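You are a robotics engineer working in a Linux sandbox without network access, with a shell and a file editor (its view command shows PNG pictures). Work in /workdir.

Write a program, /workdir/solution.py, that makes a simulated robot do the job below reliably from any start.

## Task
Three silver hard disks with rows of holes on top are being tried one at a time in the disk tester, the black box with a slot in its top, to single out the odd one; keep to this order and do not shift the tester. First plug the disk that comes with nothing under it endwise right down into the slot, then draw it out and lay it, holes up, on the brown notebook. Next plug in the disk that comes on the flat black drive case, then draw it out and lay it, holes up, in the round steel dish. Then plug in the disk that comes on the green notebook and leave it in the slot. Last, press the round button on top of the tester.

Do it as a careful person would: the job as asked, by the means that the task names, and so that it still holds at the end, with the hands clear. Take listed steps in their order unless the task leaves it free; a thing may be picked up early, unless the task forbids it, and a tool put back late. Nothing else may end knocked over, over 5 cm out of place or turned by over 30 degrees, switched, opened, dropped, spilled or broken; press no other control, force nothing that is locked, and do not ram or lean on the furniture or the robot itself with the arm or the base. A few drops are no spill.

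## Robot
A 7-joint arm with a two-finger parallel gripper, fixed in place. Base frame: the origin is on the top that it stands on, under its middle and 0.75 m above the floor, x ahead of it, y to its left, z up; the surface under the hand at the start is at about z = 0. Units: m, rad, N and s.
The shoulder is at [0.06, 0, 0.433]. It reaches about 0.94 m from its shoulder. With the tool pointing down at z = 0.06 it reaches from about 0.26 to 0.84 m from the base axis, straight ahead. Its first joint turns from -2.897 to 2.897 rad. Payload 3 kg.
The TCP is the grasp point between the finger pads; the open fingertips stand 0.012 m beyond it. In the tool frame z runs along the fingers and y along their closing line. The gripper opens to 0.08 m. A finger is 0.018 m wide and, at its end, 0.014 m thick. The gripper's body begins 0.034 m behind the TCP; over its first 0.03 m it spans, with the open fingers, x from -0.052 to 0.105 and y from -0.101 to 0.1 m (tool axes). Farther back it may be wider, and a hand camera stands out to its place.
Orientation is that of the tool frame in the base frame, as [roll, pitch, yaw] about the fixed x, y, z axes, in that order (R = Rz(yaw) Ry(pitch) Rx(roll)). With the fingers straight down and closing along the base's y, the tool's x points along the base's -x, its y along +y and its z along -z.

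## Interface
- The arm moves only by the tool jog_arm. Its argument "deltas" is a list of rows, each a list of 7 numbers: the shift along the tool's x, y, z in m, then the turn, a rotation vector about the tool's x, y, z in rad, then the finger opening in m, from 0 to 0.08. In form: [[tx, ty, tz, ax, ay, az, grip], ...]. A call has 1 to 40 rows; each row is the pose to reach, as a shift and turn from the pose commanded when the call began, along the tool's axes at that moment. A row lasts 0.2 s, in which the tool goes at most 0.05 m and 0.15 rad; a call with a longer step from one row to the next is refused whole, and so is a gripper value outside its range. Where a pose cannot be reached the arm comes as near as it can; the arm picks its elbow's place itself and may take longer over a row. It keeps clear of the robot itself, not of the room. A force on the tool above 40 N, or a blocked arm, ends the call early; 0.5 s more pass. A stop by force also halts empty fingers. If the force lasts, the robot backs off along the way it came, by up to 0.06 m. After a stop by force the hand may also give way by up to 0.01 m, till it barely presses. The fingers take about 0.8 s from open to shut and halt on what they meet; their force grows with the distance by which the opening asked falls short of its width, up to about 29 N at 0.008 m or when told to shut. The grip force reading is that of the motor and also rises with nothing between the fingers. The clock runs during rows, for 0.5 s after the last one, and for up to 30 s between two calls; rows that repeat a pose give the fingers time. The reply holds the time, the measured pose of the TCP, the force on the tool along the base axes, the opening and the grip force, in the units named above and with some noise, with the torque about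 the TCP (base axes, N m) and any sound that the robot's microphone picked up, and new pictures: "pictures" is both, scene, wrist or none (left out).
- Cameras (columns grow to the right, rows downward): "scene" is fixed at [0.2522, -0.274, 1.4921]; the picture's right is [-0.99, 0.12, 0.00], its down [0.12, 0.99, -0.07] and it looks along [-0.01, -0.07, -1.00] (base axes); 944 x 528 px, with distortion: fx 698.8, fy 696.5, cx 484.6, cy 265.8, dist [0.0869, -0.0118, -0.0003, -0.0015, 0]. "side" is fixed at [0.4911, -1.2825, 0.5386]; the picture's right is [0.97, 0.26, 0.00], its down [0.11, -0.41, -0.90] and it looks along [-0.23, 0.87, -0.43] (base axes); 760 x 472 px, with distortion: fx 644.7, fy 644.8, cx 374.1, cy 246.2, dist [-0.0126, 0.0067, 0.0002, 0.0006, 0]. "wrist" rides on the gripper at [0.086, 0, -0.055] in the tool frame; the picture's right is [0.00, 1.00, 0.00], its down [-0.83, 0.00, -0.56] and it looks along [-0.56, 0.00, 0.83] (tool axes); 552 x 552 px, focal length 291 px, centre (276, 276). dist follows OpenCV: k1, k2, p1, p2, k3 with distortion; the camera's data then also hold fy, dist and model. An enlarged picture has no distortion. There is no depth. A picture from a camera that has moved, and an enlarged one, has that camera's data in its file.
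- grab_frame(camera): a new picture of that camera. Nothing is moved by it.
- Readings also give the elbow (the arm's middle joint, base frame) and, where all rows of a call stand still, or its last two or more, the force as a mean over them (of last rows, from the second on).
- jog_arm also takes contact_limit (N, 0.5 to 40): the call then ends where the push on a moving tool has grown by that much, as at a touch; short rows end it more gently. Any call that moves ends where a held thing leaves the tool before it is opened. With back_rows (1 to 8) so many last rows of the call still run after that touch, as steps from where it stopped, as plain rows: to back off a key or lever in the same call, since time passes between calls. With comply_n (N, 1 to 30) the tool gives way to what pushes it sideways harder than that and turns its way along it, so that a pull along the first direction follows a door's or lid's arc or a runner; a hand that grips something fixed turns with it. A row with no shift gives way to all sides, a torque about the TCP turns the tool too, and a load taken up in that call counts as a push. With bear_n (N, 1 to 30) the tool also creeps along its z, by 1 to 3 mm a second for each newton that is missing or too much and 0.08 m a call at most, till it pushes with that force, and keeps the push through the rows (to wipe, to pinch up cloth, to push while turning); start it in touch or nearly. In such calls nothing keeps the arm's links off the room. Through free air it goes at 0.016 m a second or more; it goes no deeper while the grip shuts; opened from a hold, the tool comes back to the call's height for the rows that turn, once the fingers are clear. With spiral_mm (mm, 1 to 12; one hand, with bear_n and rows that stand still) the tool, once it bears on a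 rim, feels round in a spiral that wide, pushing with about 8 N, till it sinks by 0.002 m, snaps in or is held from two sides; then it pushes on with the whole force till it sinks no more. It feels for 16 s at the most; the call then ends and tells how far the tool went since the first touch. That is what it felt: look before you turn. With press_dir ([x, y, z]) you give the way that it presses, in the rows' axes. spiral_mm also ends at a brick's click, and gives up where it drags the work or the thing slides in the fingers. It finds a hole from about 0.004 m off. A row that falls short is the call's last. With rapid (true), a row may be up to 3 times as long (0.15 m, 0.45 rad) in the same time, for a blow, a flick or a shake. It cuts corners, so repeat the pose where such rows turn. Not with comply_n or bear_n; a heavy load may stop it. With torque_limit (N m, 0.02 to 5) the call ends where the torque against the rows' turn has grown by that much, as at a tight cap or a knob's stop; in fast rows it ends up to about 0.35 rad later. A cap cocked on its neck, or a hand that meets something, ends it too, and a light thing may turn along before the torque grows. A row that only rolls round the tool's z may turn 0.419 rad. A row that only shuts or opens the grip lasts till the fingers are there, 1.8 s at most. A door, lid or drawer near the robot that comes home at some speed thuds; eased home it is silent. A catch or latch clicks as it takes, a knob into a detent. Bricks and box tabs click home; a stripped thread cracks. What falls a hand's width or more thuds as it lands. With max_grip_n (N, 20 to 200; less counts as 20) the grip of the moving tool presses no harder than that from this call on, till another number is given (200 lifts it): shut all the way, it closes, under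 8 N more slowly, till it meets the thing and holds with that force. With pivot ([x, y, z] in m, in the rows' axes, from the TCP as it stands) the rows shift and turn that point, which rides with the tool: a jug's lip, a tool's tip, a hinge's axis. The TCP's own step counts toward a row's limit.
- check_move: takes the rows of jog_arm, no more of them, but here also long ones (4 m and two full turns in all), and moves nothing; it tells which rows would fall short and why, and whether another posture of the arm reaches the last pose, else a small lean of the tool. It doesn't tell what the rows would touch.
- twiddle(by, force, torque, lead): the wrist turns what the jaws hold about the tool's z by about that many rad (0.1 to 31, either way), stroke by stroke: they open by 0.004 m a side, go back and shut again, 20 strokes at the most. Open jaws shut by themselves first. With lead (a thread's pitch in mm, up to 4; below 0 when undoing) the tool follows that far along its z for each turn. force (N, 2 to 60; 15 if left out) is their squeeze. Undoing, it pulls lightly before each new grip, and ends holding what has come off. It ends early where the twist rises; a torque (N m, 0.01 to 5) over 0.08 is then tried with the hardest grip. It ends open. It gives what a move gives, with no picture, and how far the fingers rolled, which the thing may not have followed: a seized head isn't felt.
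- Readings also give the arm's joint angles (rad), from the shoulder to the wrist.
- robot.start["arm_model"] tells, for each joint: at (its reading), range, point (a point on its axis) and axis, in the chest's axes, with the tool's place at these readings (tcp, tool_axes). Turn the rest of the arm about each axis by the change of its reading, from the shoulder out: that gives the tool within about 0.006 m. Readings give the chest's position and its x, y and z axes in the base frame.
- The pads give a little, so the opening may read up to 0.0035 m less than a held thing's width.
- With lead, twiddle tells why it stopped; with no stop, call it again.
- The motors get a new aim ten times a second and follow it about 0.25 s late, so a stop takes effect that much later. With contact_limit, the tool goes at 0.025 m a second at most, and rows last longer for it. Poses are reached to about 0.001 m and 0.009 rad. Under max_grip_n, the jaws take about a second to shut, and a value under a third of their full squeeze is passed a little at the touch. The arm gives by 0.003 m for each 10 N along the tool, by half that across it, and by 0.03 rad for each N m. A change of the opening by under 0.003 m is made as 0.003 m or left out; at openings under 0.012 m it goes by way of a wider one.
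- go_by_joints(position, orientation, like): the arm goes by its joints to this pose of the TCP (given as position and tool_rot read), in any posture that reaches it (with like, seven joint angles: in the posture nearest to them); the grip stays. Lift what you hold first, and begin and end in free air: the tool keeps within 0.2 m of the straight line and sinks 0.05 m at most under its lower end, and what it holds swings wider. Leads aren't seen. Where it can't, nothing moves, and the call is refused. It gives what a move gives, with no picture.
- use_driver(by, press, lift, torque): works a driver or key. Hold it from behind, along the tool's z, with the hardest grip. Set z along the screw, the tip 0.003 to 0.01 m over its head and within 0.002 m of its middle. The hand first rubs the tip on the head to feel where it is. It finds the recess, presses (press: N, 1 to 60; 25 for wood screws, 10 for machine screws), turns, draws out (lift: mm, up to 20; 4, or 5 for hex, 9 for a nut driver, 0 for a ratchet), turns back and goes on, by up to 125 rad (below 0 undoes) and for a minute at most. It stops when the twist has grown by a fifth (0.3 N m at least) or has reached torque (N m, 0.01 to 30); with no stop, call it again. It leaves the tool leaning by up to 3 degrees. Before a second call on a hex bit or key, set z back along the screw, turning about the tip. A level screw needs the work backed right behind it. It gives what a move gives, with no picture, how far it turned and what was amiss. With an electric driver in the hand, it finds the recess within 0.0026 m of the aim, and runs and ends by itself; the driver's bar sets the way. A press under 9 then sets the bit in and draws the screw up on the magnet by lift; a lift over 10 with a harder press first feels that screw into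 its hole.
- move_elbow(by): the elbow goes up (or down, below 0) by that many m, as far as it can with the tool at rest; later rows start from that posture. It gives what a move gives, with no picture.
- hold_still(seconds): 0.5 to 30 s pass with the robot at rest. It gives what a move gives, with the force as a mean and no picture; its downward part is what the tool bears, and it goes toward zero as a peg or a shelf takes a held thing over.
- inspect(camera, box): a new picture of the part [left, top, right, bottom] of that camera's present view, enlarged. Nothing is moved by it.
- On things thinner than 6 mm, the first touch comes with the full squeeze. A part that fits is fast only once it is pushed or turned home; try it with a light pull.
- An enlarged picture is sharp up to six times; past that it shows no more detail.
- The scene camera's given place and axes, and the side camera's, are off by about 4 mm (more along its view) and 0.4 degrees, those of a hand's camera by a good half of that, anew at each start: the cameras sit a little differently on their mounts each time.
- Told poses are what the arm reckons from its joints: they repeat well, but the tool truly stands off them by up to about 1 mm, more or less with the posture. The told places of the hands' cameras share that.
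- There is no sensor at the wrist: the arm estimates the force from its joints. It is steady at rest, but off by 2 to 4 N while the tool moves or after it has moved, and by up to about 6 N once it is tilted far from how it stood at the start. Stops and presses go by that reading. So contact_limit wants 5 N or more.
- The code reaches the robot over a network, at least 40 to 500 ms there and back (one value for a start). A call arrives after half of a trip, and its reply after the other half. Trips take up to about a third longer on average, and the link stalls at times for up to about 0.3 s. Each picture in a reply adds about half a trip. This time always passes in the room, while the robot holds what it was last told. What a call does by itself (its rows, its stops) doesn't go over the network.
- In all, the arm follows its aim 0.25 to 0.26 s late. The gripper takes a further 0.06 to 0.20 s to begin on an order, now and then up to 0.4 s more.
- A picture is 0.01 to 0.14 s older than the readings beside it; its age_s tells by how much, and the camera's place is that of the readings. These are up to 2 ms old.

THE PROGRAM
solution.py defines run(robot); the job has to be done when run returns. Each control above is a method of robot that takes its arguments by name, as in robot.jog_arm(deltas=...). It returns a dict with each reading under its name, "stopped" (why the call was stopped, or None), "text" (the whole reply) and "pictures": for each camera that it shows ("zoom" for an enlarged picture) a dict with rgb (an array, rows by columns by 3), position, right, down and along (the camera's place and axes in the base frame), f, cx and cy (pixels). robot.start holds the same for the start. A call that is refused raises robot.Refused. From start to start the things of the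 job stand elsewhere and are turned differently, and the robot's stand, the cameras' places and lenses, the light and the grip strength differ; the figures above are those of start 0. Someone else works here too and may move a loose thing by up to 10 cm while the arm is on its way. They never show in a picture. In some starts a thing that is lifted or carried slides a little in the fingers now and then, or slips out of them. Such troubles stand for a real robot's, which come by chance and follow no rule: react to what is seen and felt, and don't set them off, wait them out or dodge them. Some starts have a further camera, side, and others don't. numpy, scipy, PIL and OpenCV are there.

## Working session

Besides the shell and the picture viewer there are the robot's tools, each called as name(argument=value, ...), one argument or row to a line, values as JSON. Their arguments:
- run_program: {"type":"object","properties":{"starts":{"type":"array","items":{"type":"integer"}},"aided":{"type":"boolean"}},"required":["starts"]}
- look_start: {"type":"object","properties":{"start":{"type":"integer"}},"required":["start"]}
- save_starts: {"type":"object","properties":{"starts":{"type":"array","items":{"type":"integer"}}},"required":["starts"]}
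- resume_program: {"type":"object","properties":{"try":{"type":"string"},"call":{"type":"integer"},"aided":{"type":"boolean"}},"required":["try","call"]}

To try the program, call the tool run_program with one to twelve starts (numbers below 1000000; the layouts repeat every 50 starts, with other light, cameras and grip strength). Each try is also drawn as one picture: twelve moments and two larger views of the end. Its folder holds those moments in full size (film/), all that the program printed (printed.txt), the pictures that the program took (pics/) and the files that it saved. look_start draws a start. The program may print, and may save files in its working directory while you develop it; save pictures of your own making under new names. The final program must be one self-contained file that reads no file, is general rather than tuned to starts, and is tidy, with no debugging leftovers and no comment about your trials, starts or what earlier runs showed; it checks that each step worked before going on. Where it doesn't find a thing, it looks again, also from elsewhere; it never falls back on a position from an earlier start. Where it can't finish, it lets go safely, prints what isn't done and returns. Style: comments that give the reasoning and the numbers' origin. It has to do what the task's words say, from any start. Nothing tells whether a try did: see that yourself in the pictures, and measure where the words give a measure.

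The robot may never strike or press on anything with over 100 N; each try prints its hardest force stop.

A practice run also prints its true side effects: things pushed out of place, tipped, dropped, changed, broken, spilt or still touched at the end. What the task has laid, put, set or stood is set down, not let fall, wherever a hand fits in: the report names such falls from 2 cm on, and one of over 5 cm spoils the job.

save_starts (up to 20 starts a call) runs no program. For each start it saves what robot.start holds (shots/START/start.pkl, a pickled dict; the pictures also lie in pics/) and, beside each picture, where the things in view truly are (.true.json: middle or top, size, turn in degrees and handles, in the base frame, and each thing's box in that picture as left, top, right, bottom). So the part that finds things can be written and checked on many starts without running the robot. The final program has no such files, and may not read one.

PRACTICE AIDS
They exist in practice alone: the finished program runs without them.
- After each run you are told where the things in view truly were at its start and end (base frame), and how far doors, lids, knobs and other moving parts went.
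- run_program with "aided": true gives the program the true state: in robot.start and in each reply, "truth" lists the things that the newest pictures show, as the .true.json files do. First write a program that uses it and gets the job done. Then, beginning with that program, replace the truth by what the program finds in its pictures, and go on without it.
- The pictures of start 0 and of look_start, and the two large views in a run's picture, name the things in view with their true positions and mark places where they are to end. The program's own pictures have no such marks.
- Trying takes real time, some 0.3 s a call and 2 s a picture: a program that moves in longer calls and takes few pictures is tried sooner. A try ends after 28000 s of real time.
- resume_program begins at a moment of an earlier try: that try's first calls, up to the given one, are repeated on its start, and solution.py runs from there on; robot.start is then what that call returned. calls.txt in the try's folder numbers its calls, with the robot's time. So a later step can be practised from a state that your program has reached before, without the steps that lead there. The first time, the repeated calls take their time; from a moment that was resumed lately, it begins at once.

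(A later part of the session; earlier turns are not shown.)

```bash
cd /workdir; cat dev/parts/10_geom.py dev/parts/20_arm.py
```

```text
from contextlib import suppress

import cv2
import numpy as np
from scipy import fft, ndimage
from scipy.optimize import least_squares
from scipy.spatial.transform import Rotation

# ---------------------------------------------------------------- geometry
# A pose is a 4 x 4 matrix; units are m, rad and N unless a name says degrees.

X, Y, Z = np.eye(3)


def unit(v):
    return np.asarray(v, float) / np.linalg.norm(v)


def pose(R, p=(0, 0, 0)):
    T = np.eye(4)
    T[:3, :3], T[:3, 3] = R, p
    return T


def shift(v):
    return pose(np.eye(3), v)


def turn(rotvec):
    return pose(Rotation.from_rotvec(rotvec).as_matrix())


def level(x, y, z, yaw):
    return shift([x, y, z]) @ turn(yaw * Z)


def axes(x, z, p=(0, 0, 0)):
    """The pose at p whose z axis is z and whose x axis is as near to x as can be."""
    z = unit(z)
    x = unit(x - z * np.dot(x, z))
    return pose(np.column_stack([x, np.cross(z, x), z]), p)


def inv(T):
    return pose(T[:3, :3].T, -T[:3, :3].T @ T[:3, 3])


def apply(T, points):
    return np.asarray(points) @ T[:3, :3].T + T[:3, 3]


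def rotvec(T):
    return Rotation.from_matrix(T[:3, :3]).as_rotvec()


def motion(six):
    """A shift and then a turn, from six numbers."""
    return shift(six[:3]) @ turn(six[3:])


def twist(T):
    return np.concatenate([T[:3, 3], rotvec(T)])


def yaw_of(T):
    return np.arctan2(T[1, 0], T[0, 0])


def apart(A, B):
    """Distance and angle between two poses."""
    return np.linalg.norm(A[:3, 3] - B[:3, 3]), np.linalg.norm(rotvec(inv(A) @ B))


def beside(A, B):
    """Distance between two poses as seen from above."""
    return np.linalg.norm(A[:2, 3] - B[:2, 3])


def lean(A, B):
    """Angle between two poses, leaving out any turn about the vertical."""
    return np.arccos(np.clip(A[2, :3] @ B[2, :3], -1, 1))


def levelled(T, rest):
    """The pose T, turned the shortest way until it leans just as the pose rest does."""
    up = T[:3, :3] @ rest[2, :3]
    axis = np.cross(up, Z)
    return pose(turn(axis / np.sinc(lean(T, rest) / np.pi))[:3, :3] @ T[:3, :3], T[:3, 3])


def raised(T, height):
    return shift(height * Z) @ T


def at_height(T, height):
    return raised(T, height - T[2, 3])


def box_points(low, high, step=0.025):
    """Points along the twelve edges of a box."""
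    ticks = [np.linspace(a, b, int(np.ceil((b - a) / step)) + 1) for a, b in zip(low, high)]
    points = np.array(np.meshgrid(*ticks)).reshape(3, -1).T
    return points[((points == low) | (points == high)).sum(1) >= 2]


def box_gap(points, T, low, high):
    """Signed distance of points from a box that is given in the frame T."""
    local = (points - T[:3, 3]) @ T[:3, :3]
    out = np.maximum(np.array(low) - local, local - np.array(high))
    return np.linalg.norm(np.maximum(out, 0), axis=-1) + np.minimum(out.max(-1), 0)


def gaps(points, boxes):
    """The least distance from a set of points, or from each of a stack of sets, to any of the boxes."""
    return np.min([box_gap(points, *box).min(-1) for box in boxes], axis=0)


class Trouble(Exception):
    """A step did not work; the caller looks again and retries, or gives up."""


class Refusal(Trouble):
    """The robot would not carry out a call; nothing has moved."""


class Dropped(Trouble):
    """The disk has left the fingers."""


# ---------------------------------------------------------------- the arm
# The hand's outline in tool axes: body, the small box on its back, and the camera.
# The outer limits are those of the data sheet, the rest is read off pictures of the hand.
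HAND = np.vstack([box_points([-0.02, -0.102, -0.1], [0.02, 0.102, -0.034]),
                  box_points([-0.052, -0.018, -0.082], [-0.03, 0.018, -0.042]),
                  box_points([0.075, -0.015, -0.082], [0.105, 0.015, -0.046])])
FINGERS = np.vstack([box_points([-0.009, y, -0.034], [0.009, y + 0.016, 0.012], 0.01) for y in (0.04, -0.056)])
WRIST = box_points([-0.045, -0.045, -0.33], [0.045, 0.045, -0.12], 0.05)  # roughly, for sifting poses
OPEN, SHUT = 0.08, 0.0
TOUCH = 6  # N; the force reading cannot tell less


class Planner:
    """Postures and joint paths that keep the whole arm off a list of boxes (pose, low, high)."""

    def __init__(self, start):
        model = start["arm_model"]
        chest = pose(np.array(start["chest axes"]).T, start["chest position"])
        self.at = np.array(model["at"])
        self.low, self.high = np.array(model["range"]).T
        self.points = apply(chest, model["point"])
        self.axes = np.array([unit(chest[:3, :3] @ a) for a in model["axis"]])
        self.tool = chest @ axes(np.array(model["tool_axes"][0]), model["tool_axes"][2], model["tcp"])
        self.random = np.random.default_rng(0)
        self.known = []  # postures found lately; as first guesses they keep plans and moves alike
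        self.refused = []  # postures that the robot would not go to

    def forward(self, Q):
        """Tool positions, tool axes, joint points and joint axes for rows of joint angles."""
        Q = np.atleast_2d(Q)
        R, t = np.tile(np.eye(3), (len(Q), 1, 1)), np.zeros((len(Q), 3))
        points, spins = np.empty((2, len(Q), 7, 3))
        for j, (point, axis) in enumerate(zip(self.points, self.axes)):
            points[:, j], spins[:, j] = R @ point + t, R @ axis
            K, angle = np.cross(np.eye(3), axis), (Q[:, j] - self.at[j])[:, None, None]
            R = R @ (np.eye(3) + np.sin(angle) * K + (1 - np.cos(angle)) * (K @ K))
            t = points[:, j] - R @ point
        return R @ self.tool[:3, 3] + t, R @ self.tool[:3, :3], points, spins

    def tool_at(self, q):
        p, R, _, _ = self.forward(q)
        return pose(R[0], p[0])

    def jacobian(self, Q):
        """Tool poses and transposed Jacobians; a radian counts as 0.3 m, the hand's length."""
        p, R, points, spins = self.forward(Q)
        return p, R, np.concatenate([np.cross(spins, p[:, None] - points), 0.3 * spins], 2)

    def inverse(self, T, Q):
        """Damped least squares from each row of Q. Gives the joint angles and which of them reach T."""
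        Q = np.array(np.atleast_2d(Q), float)
        for _ in range(40):
            p, R, J = self.jacobian(Q)
            twist = Rotation.from_matrix(T[:3, :3] @ R.transpose(0, 2, 1)).as_rotvec()
            miss = np.hstack([T[:3, 3] - p, 0.3 * twist])
            size = np.linalg.norm(miss, axis=1)
            if size.max() < 1e-4:
                break
            damped = J.transpose(0, 2, 1) @ J + (1e-4 + 0.02 * size)[:, None, None] * np.eye(6)
            step = (J @ np.linalg.solve(damped, miss[..., None]))[..., 0]
            step /= np.maximum(1, np.abs(step).max(1, keepdims=True) / 0.4)
            Q = np.clip(Q + step, self.low + 0.03, self.high - 0.03)
        return Q, size < 5e-4

    def clearance(self, Q, boxes, carried=None):
        """For each posture the least gap from the links (as balls) and the hand to the bench and boxes."""
        p, R, points, spins = self.forward(Q)
        elbow, wrist, z = points[:, 3], points[:, 4], R[:, :, 2]
        hinge, forearm, flex = spins[:, 3], spins[:, 4], spins[:, 5]
        balls = [(elbow + 0.045 * hinge, 0.07), (elbow - 0.045 * hinge, 0.07),
                 (wrist - 0.3 * forearm, 0.065), (wrist - 0.23 * forearm, 0.062),
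                 (wrist - 0.16 * forearm + 0.045 * flex, 0.05), (wrist - 0.085 * forearm + 0.08 * flex, 0.042),
                 (wrist + 0.07 * flex, 0.064), (wrist, 0.058), (p - 0.125 * z + 0.062 * R[:, :, 1], 0.032)]
        balls += [(p - back * z, 0.05) for back in (0.125, 0.165, 0.205, 0.25)]
        outline = HAND if carried is None else np.vstack([HAND, carried])
        centres = np.concatenate([np.stack([c for c, _ in balls], 1), p[:, None] + outline @ R.transpose(0, 2, 1)], 1)
        radii = np.concatenate([[r for _, r in balls], np.zeros(len(outline))])
        gap = (centres[..., 2] - radii).min(1)
        for box in boxes:
            gap = np.minimum(gap, (box_gap(centres, *box) - radii).min(1))
        return gap

    def rate(self, poses, boxes, now, Q):
        """From the guesses Q, postures that let the tool glide through the poses, with their costs and gaps."""
        path = []
        for T in poses:
            Q, good = self.inverse(T, Q)
            good &= (np.abs(Q[:, 2]) < 1.5) & (Q[:, 1] > -1.0)  # elbow up
            if path:
                good &= np.abs(Q - path[-1]).max(1) < 1.0
            if not good.any():
                return Q[:1], np.array([np.inf]), np.array([-np.inf])
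            path = [rows[good] for rows in path + [Q]]
            Q = path[-1]
        path = np.array(path)
        flat = path.reshape(-1, 7)
        gap = self.clearance(flat, boxes).reshape(len(poses), -1).min(0)
        margin = np.minimum(path - self.low, self.high - path).min((0, 2))
        agility = np.linalg.svd(self.jacobian(flat)[2], compute_uv=False)[:, -1].reshape(len(poses), -1).min(0)
        # Room comes first, then distance from joint limits and singular postures, then a short way there.
        cost = (100 * np.maximum(0, 0.03 - gap) + 300 * np.maximum(0, 0.015 - gap)
                + 10 * np.maximum(0, 0.35 - margin) + 40 * np.maximum(0, 0.07 - agility)
                + 0.7 * np.abs(path[0, :, 2]) + 0.3 * np.linalg.norm(path[0] - now, axis=1))
        for q in self.refused:
            cost += 3 * np.maximum(0, 1 - np.abs(path[0] - q).max(1) / 0.6)
        return path[0], cost, gap

    def posture(self, poses, boxes, now, rounds):
        """The best posture from which the tool can glide through the poses: (cost, gap, joint angles).
        The first round guesses at random; further rounds also search near the best so far."""
        kept, near = np.vstack([now, *self.known]), np.empty((0, 7))
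        for _ in range(rounds):
            Q = self.random.uniform(self.low, self.high, (60, 7))
            Q[:, 1:4] = self.random.uniform([0, -1.2, 1], [1.4, 1.2, 2.7], (60, 3))
            Q[:, 0] = np.arctan2(poses[0][1, 3], poses[0][0, 3] - self.points[0, 0]) - Q[:, 2]
            Q, cost, gap = self.rate(poses, boxes, now, np.vstack([kept, near, Q]))
            order = np.argsort(cost)
            kept = Q[order[:10]]
            near = kept[self.random.integers(len(kept), size=40)] + self.random.normal(0, 0.15, (40, 7))
        self.known = [q for q in self.known[-30:] if np.abs(q - kept[0]).max() > 0.15] + [kept[0]]
        return cost[order[0]], gap[order[0]], kept[0]

    def route(self, start, goal, boxes, carried, fence):
        """Corners of a clear path in joint space: straight if that is clear, else by one or two ways round.
        The tool keeps inside the box fence if it can, and else strays from it as little as it can."""
        ends = np.array([start, goal])
        need = min(0.02, self.clearance(ends, boxes, carried).min() - 0.003)

        def stray(Q):
            return box_gap(self.forward(Q)[0], *fence).clip(0)

        def clear(a, b, limit):
            Q = np.linspace(a, b, 2 + int(np.abs(b - a).max() / 0.05))
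            return stray(Q).max() <= limit and self.clearance(Q, boxes, carried).min() >= need

        for limit in stray(ends).max() + np.array([0.005, 0.04, 0.1, np.inf]):
            if clear(start, goal, limit):
                return [goal]
            for spread in (0.15, 0.3, 0.5, 0.8):
                vias = start + self.random.uniform(0.2, 0.8, (600, 1)) * (goal - start) + self.random.normal(0, spread, (600, 7))
                vias = np.clip(vias, self.low + 0.1, self.high - 0.1)
                vias = vias[stray(vias) <= limit][:150]
                vias = vias[self.clearance(vias, boxes, carried) > 0.025]
                vias = vias[np.argsort(np.linalg.norm(vias - start, axis=1) + np.linalg.norm(vias - goal, axis=1))][:30]
                first = [k for k, via in enumerate(vias) if clear(start, via, limit)]
                last = [k for k, via in enumerate(vias) if clear(via, goal, limit)]
                for way in [[k] for k in first if k in last] + [[i, k] for i in first[:4] for k in last[:4]]:
                    if clear(vias[way[0]], vias[way[-1]], limit):
                        return [*vias[way], goal]
        raise Trouble("no clear way for the arm")


class Arm:
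    """The robot's controls in terms of tool poses in the base frame."""

    def __init__(self, robot):
        self.robot = robot
        self.planner = Planner(robot.start)
        self.grip, self.holding, self.clicked = OPEN, False, False
        self.note(robot.start)

    def note(self, reply):
        self.tool = pose(Rotation.from_euler("xyz", reply["tool_rot"]).as_matrix(), reply["position"])
        self.joints = np.array(reply["joint angles"])
        self.push = reply["force"][2]
        self.opening = reply["opening"]

    def call(self, control, **arguments):
        """Use a control and take in its readings."""
        try:
            reply = getattr(self.robot, control)(**arguments)
        except self.robot.Refused as refusal:
            raise Refusal(f"{control} was refused: {refusal}")
        if "position" not in reply:  # a picture comes without readings
            return reply
        self.note(reply)
        self.clicked |= any(line.startswith("heard") and "click" in line for line in reply["text"].splitlines())
        if self.holding and (self.opening < 0.06 or "left the tool" in (reply["stopped"] or "")):
            self.holding = False
            raise Dropped("the disk slipped out of the fingers")
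        return reply

    def glide(self, T, step=0.03, limit=None, **extra):
        """Go straight to T by rows of at most step; tell whether a touch of limit newtons stopped it."""
        way = twist(inv(self.tool) @ T)
        count = int(np.ceil(max(np.linalg.norm(way[:3]) / step, np.linalg.norm(way[3:]) / 0.1, 1)))
        rows = [(way * k / count).tolist() + [self.grip] for k in range(1, min(count, 39) + 1)]
        if limit is not None:
            extra["contact_limit"] = limit
        if self.call("jog_arm", deltas=rows + rows[-1:], **extra)["stopped"]:
            return True
        return self.glide(T, step, **extra) if count > 39 else False

    def move(self, T, step=0.03, within=0.002):
        """Go straight to T through free air, and take out the millimetre by which a move may miss."""
        for _ in range(3):
            distance, angle = apart(self.tool, T)
            if distance < within and angle < 10 * within:
                return
            if self.glide(T, step):
                raise Trouble("the arm was stopped on its way")
        if apart(self.tool, T)[0] > 0.003:
            raise Trouble("the arm did not get where it was sent")

    def lift(self, height, step=0.02, limit=None):
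        """Shift the arm's aim straight up, or down if negative; tell whether a touch stopped it."""
        return self.glide(raised(self.tool, height), step, limit)

    def lower(self, T, limit, step=0.002, slack=0.0):
        """Feel the way down to T; tell whether something bore the hand before it got there.
        The force reading wanders by some newtons on the move, so a stop higher than slack is tried again."""
        for _ in range(2):
            if not self.glide(T, step, limit):
                return False
            if self.tool[2, 3] < T[2, 3] + slack:
                break
        return True

    def feel_down(self, T, margin, step):
        """Feel the way down to a thing that is expected at T, give or take margin: first to just above
        it, where the aim is made exact, then by short steps. Tell whether something bore the hand."""
        if self.lower(raised(T, margin), TOUCH + 3, 0.005):
            return True
        self.move(raised(T, margin), within=0.001)
        return self.lower(raised(T, -0.008), TOUCH, step, 0.011)

    def bear(self, force, free):
        """From a touch, push down until force is reached or something clicks, then ease off. free is
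        the force reading in free air. The arm is a spring of about 7 N for each of these 3 mm steps."""
        self.clicked = False
        for _ in range(7):
            self.lift(-0.003)
            if self.push - free > force or self.clicked:
                break
        for _ in range(7):
            if self.push - free < 7:
                break
            self.lift(0.003)

    def wipe(self, way, force):
        """From a touch, go along way while pressing down with force."""
        self.glide(shift(way) @ self.tool, 0.005, bear_n=force, press_dir=(-self.tool[2, :3]).tolist())

    def fingers(self, opening):
        self.grip, self.holding = opening, False
        self.call("jog_arm", deltas=[[0.0] * 6 + [opening]] * 3)

    def swing(self, corners, T):
        """Go by the joints through the postures corners, the last of which puts the tool at T."""
        for corner in corners:
            # Short legs keep the arm on the path that was checked.
            legs = 1 + int(np.abs(corner - self.joints).max() / 0.8)
            for q in np.linspace(self.joints, corner, legs + 1)[1:]:
                aim = T if np.allclose(q, corners[-1]) else self.planner.tool_at(q)
                angles = Rotation.from_matrix(aim[:3, :3]).as_euler("xyz")
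                try:
                    reply = self.call("go_by_joints", position=aim[:3, 3].tolist(), orientation=angles.tolist(), like=q.tolist())
                except Refusal:
                    self.planner.refused.append(corners[-1])
                    raise
                if reply["stopped"]:
                    raise Trouble("the arm was stopped on its way")
```

```bash
cd /workdir; cat dev/parts/30_shapes.py dev/parts/40_view.py
```

```text
# ---------------------------------------------------------------- what the things look like
# An outline is a table of edge samples: point, tangent, normal of the face that carries the edge
# (it is seen only from that side), and shade: 1 if the inside is brighter, -1 if darker, 0 if either.
# All sizes are measured in rectified close-ups of the things.

def edge_path(face, corners, shade=0, step=0.004):
    """Samples along a polyline that runs anticlockwise round an area in the plane z = 0 of face."""
    corners = apply(face, [[x, y, 0] for x, y in corners])
    rows = []
    for a, b in zip(corners, corners[1:]):
        count = max(1, round(np.linalg.norm(b - a) / step))
        rows += [[*(a + (b - a) * (k + 0.5) / count), *unit(b - a), *face[:3, 2], shade] for k in range(count)]
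    return np.array(rows)


def edge_rect(face, half_x, half_y, shade=0, step=0.004):
    signs = [(-1, -1), (1, -1), (1, 1), (-1, 1), (-1, -1)]
    return edge_path(face, [(i * half_x, j * half_y) for i, j in signs], shade, step)


def edge_ring(face, radius, count, shade=0):
    angles = (np.arange(count + 1) + 0.5) * 2 * np.pi / count
    radius /= np.cos(np.pi / count)  # the samples are the middles of the polygon's sides
    return edge_path(face, radius * np.column_stack([np.cos(angles), np.sin(angles)]), shade, step=1)


# The disk's frame: origin in the middle of the face with the holes, z out of that face, y toward
# the connector. The body is 72 x 102 x 10 mm; a small tab sticks out at the other end.
THICK, HALF_LENGTH = 0.010, 0.051
DISK_BOX = [-0.036, -0.061, -THICK], [0.036, HALF_LENGTH, 0]
HOLES = np.array([[x, y, 0] for y in (0.032, 0.012, -0.012, -0.038) for x in (-0.011, 0, 0.011, 0.022)
                  if (x, y) != (0.022, 0.012)])
UNDERSIDE, TAB_END = axes(-X, -Z, [0, 0, -0.0095]), axes(X, -Y, [0, -HALF_LENGTH, 0])
DISK = np.vstack([edge_ring(shift(hole), 0.0035, 8, -1) for hole in HOLES] + [
    edge_rect(np.eye(4), 0.036, HALF_LENGTH),
    edge_path(np.eye(4), [(0.022, -0.052), (0.022, -0.061), (0.032, -0.061), (0.032, -0.052)], 0, 0.003),
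    # From the tab's end one sees the bright edge of the bent sheet, and the darker drive 1 mm inside it.
    edge_path(TAB_END, [(0.021, 0), (-0.036, 0), (-0.036, -0.0075)], 1, 0.002),
    edge_path(TAB_END, [(-0.0353, -0.0075), (-0.0353, -0.0007), (0.021, -0.0007)], 1, 0.002),
    edge_path(TAB_END, [(0.0353, -0.001), (0.0353, -0.0075), (0.036, -0.0075), (0.036, 0)], 1, 0.001),
    edge_path(TAB_END @ shift(-0.001 * Z), [(-0.035, -0.0095), (0.025, -0.0095)]),
    edge_rect(UNDERSIDE, 0.0355, HALF_LENGTH - 0.0005),
    edge_rect(UNDERSIDE, 0.0283, 0.0405, 1, 0.003),  # the white label
    edge_path(axes(-X, -Z), [(-0.032, -0.052), (-0.032, -0.061), (-0.022, -0.061), (-0.022, -0.052)], 1, 0.003)])
# The label's print starts at the tab's end, here, and leaves the other end blank.
PRINT = np.array([[x, y, -0.0095] for x in np.linspace(-0.022, 0.022, 23) for y in np.linspace(-0.034, -0.018, 9)])
# Rectangles that give a disk away however it leans, as (pose of the middle, half sides): the label,
# the whole face, and the one that the outer holes span.
PATCHES = [(UNDERSIDE, 0.0283, 0.0405), (np.eye(4), 0.036, HALF_LENGTH)]
DOTS = [(shift([0.0055, -0.003, 0]), 0.0165, 0.035)]
# How a disk can rest on a level surface, as its pose over the middle of its footprint.
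HOLES_UP = shift(THICK * Z)
HOLES_DOWN = turn(np.pi * Y)
UPRIGHT = axes(X, Y, [0, THICK / 2, HALF_LENGTH])

# The tester's frame: origin on the bench under the slot's middle, x along the slot, y away from the button.
TESTER_TOP, SLOT_FLOOR = 0.055, 0.020
TESTER_BOX = [-0.06, -0.055, 0], [0.06, 0.035, TESTER_TOP]
BUTTON = np.array([0.035, -0.032, 0.056])
TESTER = np.vstack([edge_rect(shift(TESTER_TOP * Z), 0.0375, 0.006, -1, 0.002),
                    edge_rect(shift([0, -0.01, TESTER_TOP - 0.003]), 0.0595, 0.0445, 0, 0.006),  # under the bevel
                    edge_ring(shift(BUTTON), 0.0078, 16, 1)])

# The brown notebook has a blue stripe, 18 mm wide, across one end.
NOTEBOOK_TOP = 0.008
NOTEBOOK = np.vstack([edge_rect(shift(NOTEBOOK_TOP * Z), 0.05, 0.075),
                      edge_path(shift(NOTEBOOK_TOP * Z), [(-0.05, -0.057), (0.05, -0.057)])])

# The dish shows its rim and the edge of its floor. A level disk meets its sloping wall at DISK_SEAT.
DISH_RIM, DISH_RADIUS, DISK_SEAT = 0.042, 0.075, 0.022
DISH = np.vstack([edge_ring(shift(DISH_RIM * Z), DISH_RADIUS, 100), edge_ring(shift(0.0135 * Z), 0.0635, 60)])


# ---------------------------------------------------------------- seeing

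class View:
    """One picture and its camera; finds outlines in it."""

    def __init__(self, picture, mount=np.eye(4)):
        self.told = axes(np.array(picture["right"]), picture["along"], picture["position"])
        self.camera = self.told @ mount
        self.focal = np.array([picture["f"], picture.get("fy", picture["f"])])
        self.centre = np.array([picture["cx"], picture["cy"]]) - 0.5
        self.lens = picture.get("dist")
        self.rgb = picture["rgb"]
        self.free = np.ones(self.rgb.shape[:2], np.uint8)
        # On a log scale an edge is equally strong in light and in shade; the 12 tames the grain in black.
        self.light = np.log(self.rgb.astype(np.float32) + 12)
        self.slope_x, self.slope_y = self.slopes(self.light, 1.0)
        self.grain = self.directions(self.slope_x, self.slope_y)

    @staticmethod
    def slopes(image, blur):
        image = cv2.GaussianBlur(image, (0, 0), blur)
        return cv2.Sobel(image, cv2.CV_32F, 1, 0) / 8, cv2.Sobel(image, cv2.CV_32F, 0, 1) / 8

    @staticmethod
    def directions(slope_x, slope_y):
        """The edge normal at twice its angle, so that its sign drops out; of length 1 at any clear edge."""
        doubled = ((slope_x + 1j * slope_y) ** 2).mean(2)
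        return doubled / ((slope_x ** 2 + slope_y ** 2).mean(2) + 0.025 ** 2)

    def pixels(self, points):
        local = (points - self.camera[:3, 3]) @ self.camera[:3, :3]
        depth = np.maximum(local[..., 2], 1e-3)
        x, y = local[..., 0] / depth, local[..., 1] / depth
        if self.lens is not None:
            k1, k2, p1, p2, k3 = self.lens
            r2 = np.minimum(x * x + y * y, 1.5)  # farther out the polynomial would fold back into the picture
            gain = 1 + k1 * r2 + k2 * r2 ** 2 + k3 * r2 ** 3
            x, y = (x * gain + 2 * p1 * x * y + p2 * (r2 + 2 * x * x), y * gain + p1 * (r2 + 2 * y * y) + 2 * p2 * x * y)
        return np.clip(np.stack([x, y], -1) * self.focal + self.centre, -2e4, 2e4)

    @staticmethod
    def sample(image, pixels):
        pixels = np.atleast_2d(pixels).astype(np.float32)
        return cv2.remap(image, pixels if pixels.ndim == 3 else pixels[None], None, cv2.INTER_LINEAR)

    def hide(self, T, *boxes):
        """Leave out the part of the picture that is covered by the hull of boxes (low, high) in the frame T."""
        corners = apply(T, np.vstack([box_points(*box, step=1) for box in boxes]))
        cv2.fillConvexPoly(self.free, cv2.convexHull(self.pixels(corners).astype(np.int32)), 0)

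    def scale(self, point):
        """Pixels per metre at a point."""
        return self.focal[0] / max((point - self.camera[:3, 3]) @ self.camera[:3, 2], 0.02)

    def ahead(self):
        """The point of the bench in the middle of the picture."""
        return self.camera[:3, 3] - self.camera[:3, 2] * self.camera[2, 3] / min(self.camera[2, 2], -0.5)

    def facing(self, outline, T, floor=-1.0):
        """The samples above floor whose face is turned toward the camera."""
        points = apply(T, outline[:, :3])
        sight = self.camera[:3, 3] - points
        cosine = (sight * (outline[:, 6:9] @ T[:3, :3].T)).sum(1) / np.linalg.norm(sight, axis=1)
        return outline[(cosine > 0.07) & (points[:, 2] > floor)]

    def trace(self, outline, poses):
        """Pixels and inward unit normals (as complex numbers) of the samples, for one pose or a stack."""
        R, p = poses[..., :3, :3].swapaxes(-1, -2), poses[..., None, :3, 3]
        pixels = self.pixels(outline[:, :3] @ R + p)
        ahead = self.pixels((outline[:, :3] + 1e-4 * outline[:, 3:6]) @ R + p) - pixels
        normal = ahead[..., 1] - 1j * ahead[..., 0]
        return pixels, normal / (np.abs(normal) + 1e-9)

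    def edges(self, outline, T, reach):
        """For each sample the nearest strong edge across it: pixel, normal, offset, weight (0 to 1), in view."""
        pixels, normal = self.trace(outline, T)
        normal = np.column_stack([normal.real, normal.imag])
        offsets = np.arange(-int(2 * reach) - 1, int(2 * reach) + 2) / 2
        line = pixels[:, None] + offsets[:, None] * normal[:, None]
        gx, gy = self.sample(self.slope_x, line), self.sample(self.slope_y, line)
        across = gx * normal[:, :1, None] + gy * normal[:, 1:, None]
        along = gx * normal[:, 1:, None] - gy * normal[:, :1, None]
        strength = np.sqrt((across ** 2).mean(2))
        worth = np.maximum(strength - np.sqrt((along ** 2).mean(2)), 0)
        worth[across.mean(2) * outline[:, 9:] < 0] *= 0.3  # a mirroring face can invert the shade
        before, here, after = strength[:, :-2], strength[:, 1:-1], strength[:, 2:]
        worth = worth[:, 1:-1] * ((here >= before) & (here > after))
        at = np.arange(len(outline)), (np.sqrt(worth) * np.exp(-0.7 * (offsets[1:-1] / reach) ** 2)).argmax(1)
        peak = (before - after)[at] / np.minimum((before - 2 * here + after)[at], -1e-9) / 4
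        seen = self.sample(self.free, pixels)[0] > 0
        weight = seen * worth[at] ** 2 / (worth[at] ** 2 + 0.012 ** 2)
        return pixels, normal, offsets[1:-1][at[1]] + np.clip(peak, -0.5, 0.5), weight, seen

    def fit(self, outline, T, spread, floor=-1.0, start=None):
        """Pull an outline onto the edges near it. Gives (score, pose): the score is the share of the
        outline that then lies on an edge. spread: how far off T may be, along and about its own axes."""
        now = T if start is None else start
        spread, scale = np.array(spread), self.scale(T[:3, 3])
        for metres in (0.004, 0.003, 0.002, 0.0015, 0.001, 0.001, 0.0007):
            reach = max(metres * scale, 1.5 + metres * 400)
            part = self.facing(outline, now, floor)
            if len(part) < 20:
                return 0.0, T
            pixels, normal, offset, weight, seen = self.edges(part, now, reach)
            weight = weight / (1 + (2 * offset / reach) ** 2) / (0.5 * reach) ** 2
            R = now[:3, :3].T
            points = part[:, :3] @ R + now[:3, 3]
            moves = [np.tile(a, (len(part), 1)) for a in R] + [np.cross(a, points - now[:3, 3]) for a in R]
            J = np.column_stack([((self.pixels(points + 1e-5 * m) - pixels) * normal).sum(1) / 1e-5 for m in moves])
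            step = np.linalg.solve(J.T @ (weight[:, None] * J) + np.diag(spread ** -2.0),
                                   J.T @ (weight * offset) - twist(inv(T) @ now) / spread ** 2)
            now = now @ motion(step)
        tolerance = max(0.0007 * scale, 1.0)
        _, _, offset, weight, seen = self.edges(part, now, 1.5 * tolerance)
        # What is mostly hidden cannot earn a high score.
        return (weight * np.exp(-0.5 * (offset / tolerance) ** 2)).sum() / max(seen.sum(), 0.45 * len(part)), now

    def track(self, outline, T, spread, floor=-1.0, pivot=(0, 0, 0)):
        """Like fit, but from farther off: narrow a cloud of trial poses down, then fit the best of them."""
        random = np.random.default_rng(0)
        part = self.facing(outline, T, floor)
        starts, best = [T], np.zeros((1, 6))
        for share, blur in ((1.0, 0.0015), (0.35, 0.001), (0.12, 0.0006)) if len(part) else ():
            trials = best[random.integers(len(best), size=1500)] + share * np.array(spread) * random.normal(size=(1500, 6))
            poses = np.tile(np.eye(4), (len(trials), 1, 1))
            poses[:, :3, :3] = Rotation.from_rotvec(trials[:, 3:]).as_matrix()
            poses[:, :3, 3] = trials[:, :3] + pivot - poses[:, :3, :3] @ pivot
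            poses = T @ poses
            grain = np.dstack([self.grain.real, self.grain.imag]) * self.free[..., None]
            pixels, normal = self.trace(part, poses)
            found = self.sample(cv2.GaussianBlur(grain, (0, 0), max(blur * self.scale(T[:3, 3]), 0.7)), pixels)
            order = np.argsort(-((found[..., 0] - 1j * found[..., 1]) * normal ** 2).real.sum(1))
            best = trials[order[:25]]
            starts.append(poses[order[0]])
        return max((self.fit(outline, T, spread, floor, start) for start in starts), key=lambda found: found[0])

    def rectified(self, image, middle, half, cell):
        """The image as it would look from straight above if all lay in the level plane through middle."""
        ticks = np.arange(-half, half, cell)
        grid = middle + ticks[None, :, None] * X + ticks[:, None, None] * Y
        return self.sample(image, self.pixels(grid)), grid

    def search(self, outline, rest, middle, half, count, turns=48):
        """Likely poses of a thing that rests as rest says, turned any way, within half of middle.
        The edge directions in the plane of its top are correlated with those of its outline."""
        cell = 0.002
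        points, tangents = apply(rest, outline[:, :3]), outline[:, 3:6] @ rest[:3, :3].T
        upward = (outline[:, 6:9] @ rest[2, :3]) > 0.9
        height = np.median(points[upward, 2])
        top = upward & (np.abs(points[:, 2] - height) < 0.011)
        points, inward = points[top, 0] + 1j * points[top, 1], 1j * (tangents[top, 0] + 1j * tangents[top, 1])
        middle = middle + height * Z
        smooth = cv2.GaussianBlur(self.light, (0, 0), max(0.4 * cell * self.scale(middle), 0.3))
        flat, grid = self.rectified(smooth, middle, half + 0.08, cell)
        valid = cv2.erode(self.rectified(self.free, middle, half + 0.08, cell)[0], np.ones((7, 7), np.uint8))
        gx, gy = self.slopes(flat, 0.6)
        signed = (gx + 1j * gy).mean(2)
        size = (fft.next_fast_len(len(grid)),) * 2
        spectra = [fft.fft2(valid * field, size) for field in (self.directions(gx, gy), signed / (np.abs(signed) + 0.03))]
        best, best_yaw = np.full(size, -np.inf), np.zeros(size)
        for yaw in np.arange(turns) * 2 * np.pi / turns:
            at, normal = points * np.exp(1j * yaw) / cell, inward * np.exp(1j * yaw)
            product = 0
            for spectrum, values in zip(spectra, (normal ** 2, normal * outline[top, 9])):
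                stamp = np.zeros(size, np.complex64)
                np.add.at(stamp, (np.round(at.imag).astype(int), np.round(at.real).astype(int)), values)
                product = product + spectrum * fft.fft2(stamp).conj()
            score = cv2.GaussianBlur(fft.ifft2(product).real, (0, 0), 0.6)
            best_yaw[score > best] = yaw
            best = np.maximum(best, score)
        best = best[:len(grid), :len(grid)]
        best[np.abs(grid - middle).max(2) > half] = -np.inf
        poses = []
        for _ in range(count):
            i, j = np.unravel_index(best.argmax(), best.shape)
            poses.append(level(*grid[i, j] - height * Z, best_yaw[i, j]) @ rest)
            best[np.linalg.norm(grid - grid[i, j], axis=2) < 0.03] = -np.inf
        return poses

    def quadrilaterals(self):
        """Corners of the four-sided patches that are brighter than their surround, and of four-sided
        groups of dark dots, each with the rectangles of a disk that it could be."""
        grey, found = cv2.GaussianBlur(self.light.mean(2), (0, 0), 0.6), []
        for threshold in np.arange(grey.min(), grey.max(), 0.08):
            contours, tree = cv2.findContours((grey > threshold).astype(np.uint8), cv2.RETR_CCOMP, cv2.CHAIN_APPROX_NONE)
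            for k, contour in enumerate(contours):
                area = cv2.contourArea(contour)
                if area < 300 or tree[0, k, 3] >= 0:
                    continue
                shapes = [(contour, PATCHES)] if area > 0.8 * cv2.contourArea(cv2.convexHull(contour)) else []
                dots = [contours[i] for i in np.flatnonzero(tree[0, :, 3] == k) if len(contours[i]) > 5]
                if 10 <= len(dots) <= 20:
                    size = np.median([len(dot) for dot in dots])
                    shapes.append((np.array([dot.mean(0) for dot in dots if 0.55 < len(dot) / size < 1.8]), DOTS))
                for points, rectangles in shapes:
                    hull = cv2.convexHull(points.astype(np.float32), clockwise=True)
                    corners = cv2.approxPolyDP(hull, 0.025 * cv2.arcLength(hull, True), True)[:, 0]
                    if len(corners) == 4 and all(np.linalg.norm(corners[:, None] - other, axis=2).min(1).max() > 3 for other, _ in found):
                        found.append((corners, rectangles))
        return found

    def leaning_disks(self):
        """Poses near the bench, in any attitude, in which a disk would show one of the quadrilaterals."""
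        matrix = np.array([[self.focal[0], 0, self.centre[0]], [0, self.focal[1], self.centre[1]], [0, 0, 1]])
        poses = []
        for corners, rectangles in self.quadrilaterals():
            for face, half_x, half_y in rectangles:
                model = np.array([[-1, -1, 0], [1, -1, 0], [1, 1, 0], [-1, 1, 0]]) * [half_x, half_y, 0]
                for first in range(4):
                    _, turns, places, misses = cv2.solvePnPGeneric(
                        model, np.roll(corners, first, 0), matrix, None, flags=cv2.SOLVEPNP_IPPE)
                    for rotation, place, miss in zip(turns, places, misses):
                        if miss < 0.5 + 0.02 * np.ptp(corners, axis=0).max():
                            T = self.camera @ motion(np.append(place, rotation)) @ inv(face)
                            if -0.03 < apply(T, box_points(*DISK_BOX, step=1))[:, 2].min() < 0.07:
                                poses.append(T)
        return poses

    def contrast(self, points, floor):
        """The mean slope of the picture at the points; not a number if few of them are in view above floor."""
        pixels = self.pixels(points)
        seen = (self.sample(self.free, pixels)[0] > 0) & (points[:, 2] > floor)
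        slope = np.hypot(self.sample(self.slope_x, pixels), self.sample(self.slope_y, pixels))[0]
        return slope[seen].mean() + 1e-4 if seen.mean() > 0.3 else np.nan

    def squareness(self, T):
        """The cosine between a pose's z axis and its line of sight to the camera."""
        return unit(self.camera[:3, 3] - T[:3, 3]) @ T[:3, 2]

    def colour(self, points):
        """Median red, green and blue at those of the points that are in view; grey if none is."""
        pixels = self.pixels(points)
        colours = self.sample(self.rgb, pixels)[0][self.sample(self.free, pixels)[0] > 0]
        return np.median(colours, axis=0) + 5.0 if len(colours) else np.ones(3)
```

```bash
cd /workdir; cat dev/parts/50_eyes.py
```

```text
class Thing:
    """One of the things of the job: its looks, how it may rest, and where it was last seen."""
    rests, turns = [np.eye(4)], 72
    spread = 0.005, 0.005, 0.002, 0.004, 0.004, 0.04  # it stands level on the bench
    least = 0.6  # seen from near by, chance edges score up to about 0.4 and the real thing 0.75 or more

    def __init__(self, name):
        self.name, self.pose, self.lost = name, None, True

    def settled(self, T):
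        """The pose T with the noise taken out that the way of resting rules out."""
        return level(*T[:2, 3], T[2, 3].clip(-0.002, 0.002), yaw_of(T))

    def guesses(self, view, middle, half, count):
        """Rough poses within half of middle in which a picture may show the thing."""
        return [T for rest in self.rests for T in view.search(self.outline, rest, middle * [1, 1, 0], half, count, self.turns)]

    def match(self, view, guess, wider=1, floor=-1.0):
        """Score and pose of the best match near a guess; what is lower than floor is hidden."""
        return view.track(self.outline, guess, wider * np.array(self.spread), floor)

    def convincing(self, score, T, view, expected=False):
        """Whether a match in a picture can be believed. expected: it lies where the thing was last seen."""
        return score >= self.least

    def coloured_right(self, view, T):
        return True

    def boxes(self):
        return [] if self.pose is None else [(self.pose, *self.box)]


class Tester(Thing):
    outline, box = TESTER, TESTER_BOX


class Notebook(Thing):
    outline, box = NOTEBOOK, ([-0.05, -0.075, 0], [0.05, 0.075, NOTEBOOK_TOP])
    least = 0.7  # its two long sides alone make 0.5
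    seat, leeway = NOTEBOOK_TOP, 0.025

    def coloured_right(self, view, T):
        """Red over blue is about 4.5 times as high on the cover as on the stripe, under any colour cast."""
        cover, stripe = (view.colour(apply(T, [[x, y, NOTEBOOK_TOP] for x in np.linspace(-0.04, 0.04, 9) for y in ys]))
                         for ys in ((-0.04, 0.0, 0.06), (-0.066,)))
        return cover[0] / cover[2] > 2.5 * stripe[0] / stripe[2]


class Dish(Thing):
    outline, turns = DISH, 1
    least = 0.55
    seat, leeway = DISK_SEAT, 0.015

    def boxes(self):
        """Three boxes, turned against each other, cover the circle."""
        high = np.array([DISH_RADIUS, DISH_RADIUS / 2, DISH_RIM])
        return [(self.pose @ turn(k * np.pi / 3 * Z), high * [-1, -1, 0], high) for k in range(3) if self.pose is not None]


class Disk(Thing):
    outline, box, turns = DISK, DISK_BOX, 48
    rests = [raised(rest, height) for rest in (HOLES_UP, HOLES_DOWN) for height in (0.002, 0.018)]
    spread = 0.005, 0.005, 0.005, 0.08, 0.08, 0.08  # it may lean on something
    least = 0.72
    laid = False  # whether it was last set down, not let fall, where it belongs

    def guesses(self, view, middle, half, count):
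        leaning = view.leaning_disks() if view.lens is None else []  # the fixed cameras are too far off for that
        return super().guesses(view, middle, half, count) + [T for T in leaning if beside(T, shift(middle)) < 1.5 * half]

    def match(self, view, guess, wider=1, floor=-1.0):
        """From behind, a disk's outline is nearly the same at both ends, and other rectangles resemble it.
        Its label settles both: the printed end has 2.3 to 7 times the contrast of the blank one."""
        score, T = super().match(view, guess, wider, floor)
        if view.squareness(T) < -0.3 and floor < 0:
            ratio = view.contrast(apply(T, PRINT), floor) / view.contrast(apply(T @ turn(np.pi * Z), PRINT), floor)
            if ratio < 1 / 1.5:
                ratio, (score, T) = 1 / ratio, super().match(view, T @ turn(np.pi * Z), 1, floor)
            score *= 1 if ratio > 2 else 0.85
        return score, T

    def convincing(self, score, T, view, expected=False):
        """Seen end on, a disk is just a few straight lines, which other things have too, and scores
        from 0.55; so such a match counts only where the disk is expected."""
        face = abs(view.squareness(T))
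        if expected:
            return score >= 0.6 if face > 0.45 else score >= 0.5 and not self.lost
        return score >= self.least and face > 0.3 and apply(T, HOLES)[:, 2].min() > -0.015

    def boxes(self):
        """A lost disk may be standing anywhere near to where it was last."""
        if self.lost and self.pose is not None:
            return [(level(*self.pose[:2, 3], 0, 0), [-0.08, -0.08, 0], [0.08, 0.08, 0.112])]
        return super().boxes()

    def settled(self, T):
        for rest in (HOLES_UP, HOLES_DOWN, UPRIGHT):
            if lean(T, rest) < 0.035:
                return at_height(levelled(T, rest), max(T[2, 3], rest[2, 3]))  # it cannot be in the bench
        return T


class Eyes:
    """Takes pictures and finds things in them."""

    def __init__(self, arm):
        self.arm = arm
        self.mount = np.eye(4)  # how the hand camera truly sits, against its told place

    def view(self, camera="wrist"):
        picture = self.arm.call("grab_frame", camera=camera)["pictures"][camera]
        if camera != "wrist":
            return View(picture)
        view, inner = View(picture, self.mount), self.arm.opening / 2
        view.hide(self.arm.tool, ([-0.03, -0.1, -0.05], [0.02, 0.1, -0.034]))
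        for side in (self.arm.tool, self.arm.tool @ turn(np.pi * Z)):  # each finger, from its pad to its root
            view.hide(side, ([-0.01, inner, -0.013], [0.01, inner + 0.018, 0.013]),
                      ([-0.013, inner + 0.009, -0.04], [0.013, inner + 0.04, -0.03]))
        return view

    def close_up(self, camera, view, points):
        """An enlarged picture of the part of a fixed camera's view that holds the points."""
        pixels, size = view.pixels(points), np.array(view.free.shape[::-1])
        half = np.clip(0.7 * (np.ptp(pixels, axis=0) / size).max(), 1 / 12, 0.5) * size
        middle = np.clip((pixels.min(0) + pixels.max(0)) / 2, half, size - half)
        box = np.concatenate([middle - half, middle + half]).round().astype(int).tolist()
        return View(self.arm.call("inspect", camera=camera, box=box)["pictures"]["zoom"])

    def search(self, thing, view, camera, middle, half, taken=(), count=1):
        """Up to count places within half of middle where a picture shows the thing, as (score, pose, view),
        the best first. taken: poses that other things of the same looks are known to have."""
        plain = [P for P in taken if camera == "wrist" and view.track(thing.outline, P, thing.spread)[0] > 0.7]

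        def twin(T):
            """Whether a match is one of those, or lies in line with one that is in plain view.
            From near by, one that has fallen on top of them can be told from them."""
            def on_top(P):
                return lean(T, P) > 0.3 or (apart(T, P)[1] > 0.3 and T[2, 3] > P[2, 3] + 0.007)
            return (any(np.linalg.norm(view.pixels(T[:3, 3]) - view.pixels(P[:3, 3])) < 0.04 * view.scale(P[:3, 3]) for P in plain)
                    or any(beside(T, P) < 0.04 and not (camera == "wrist" and thing.lost and on_top(P)) for P in taken))

        guesses = [view.fit(thing.outline, T, thing.spread) for T in thing.guesses(view, middle, half, count + len(taken) + 3)]
        guesses = [T for score, T in sorted(guesses, key=lambda guess: -guess[0])
                   if score > 0.25 and thing.coloured_right(view, T) and not twin(T)]
        places, near_views = [], []
        # A second pass allows for guesses that are farther off.
        for wider, T in [(1, T) for T in guesses[:6 * count + 4]] + [(3, T) for T in guesses[:3 * count]]:
            # A fixed camera is too far off to tell a thing from chance edges without enlarging it.
            near = view if camera == "wrist" else next((v for P, v in near_views if beside(T, P) < 0.02), None)
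            if near is None and len(near_views) < count + 3:
                near = self.close_up(camera, view, apply(T, thing.outline[:, :3]))
                near_views.append((T, near))
            if near is not None:
                score, T = thing.match(near, T, wider)
                if thing.convincing(score, T, near) and not twin(T):
                    places = self.distinct(places + [(score, T, near)])
            if len(places) >= count and places[count - 1][0] > 0.8:
                break
        return places[:count]

    @staticmethod
    def distinct(found):
        """Of matches that overlap, keep the best."""
        places = []
        for place in sorted(found, key=lambda place: -place[0]):
            if all(beside(place[1], other[1]) > 0.04 for other in places):
                places.append(place)
        return places

    def calibrate(self, sightings):
        """Find how the hand camera sits from (view, pose) of one disk that lies on the bare bench: the
        mount is right when all views agree on a level disk, and one at about the bench's height."""
        def misses(x):
            mount, disk = motion(x[:6]), level(*x[6:])
            rows = [twist(inv(disk) @ view.told @ mount @ inv(view.camera) @ T) / np.repeat([0.0006, 0.005], 3)
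                    for view, T in sightings]
            return np.concatenate(rows + [x[:6] / np.repeat([0.003, 0.005], 3), [(x[8] - THICK) / 0.0007]])

        T = sightings[0][1]
        best = least_squares(misses, [0] * 6 + [*T[:3, 3], yaw_of(T)], loss="soft_l1", f_scale=2, x_scale=0.002)
        if np.abs(best.fun[:-7]).max() > 5:
            raise Trouble("the views of the disk do not agree")
        self.mount = motion(best.x[:6])
```

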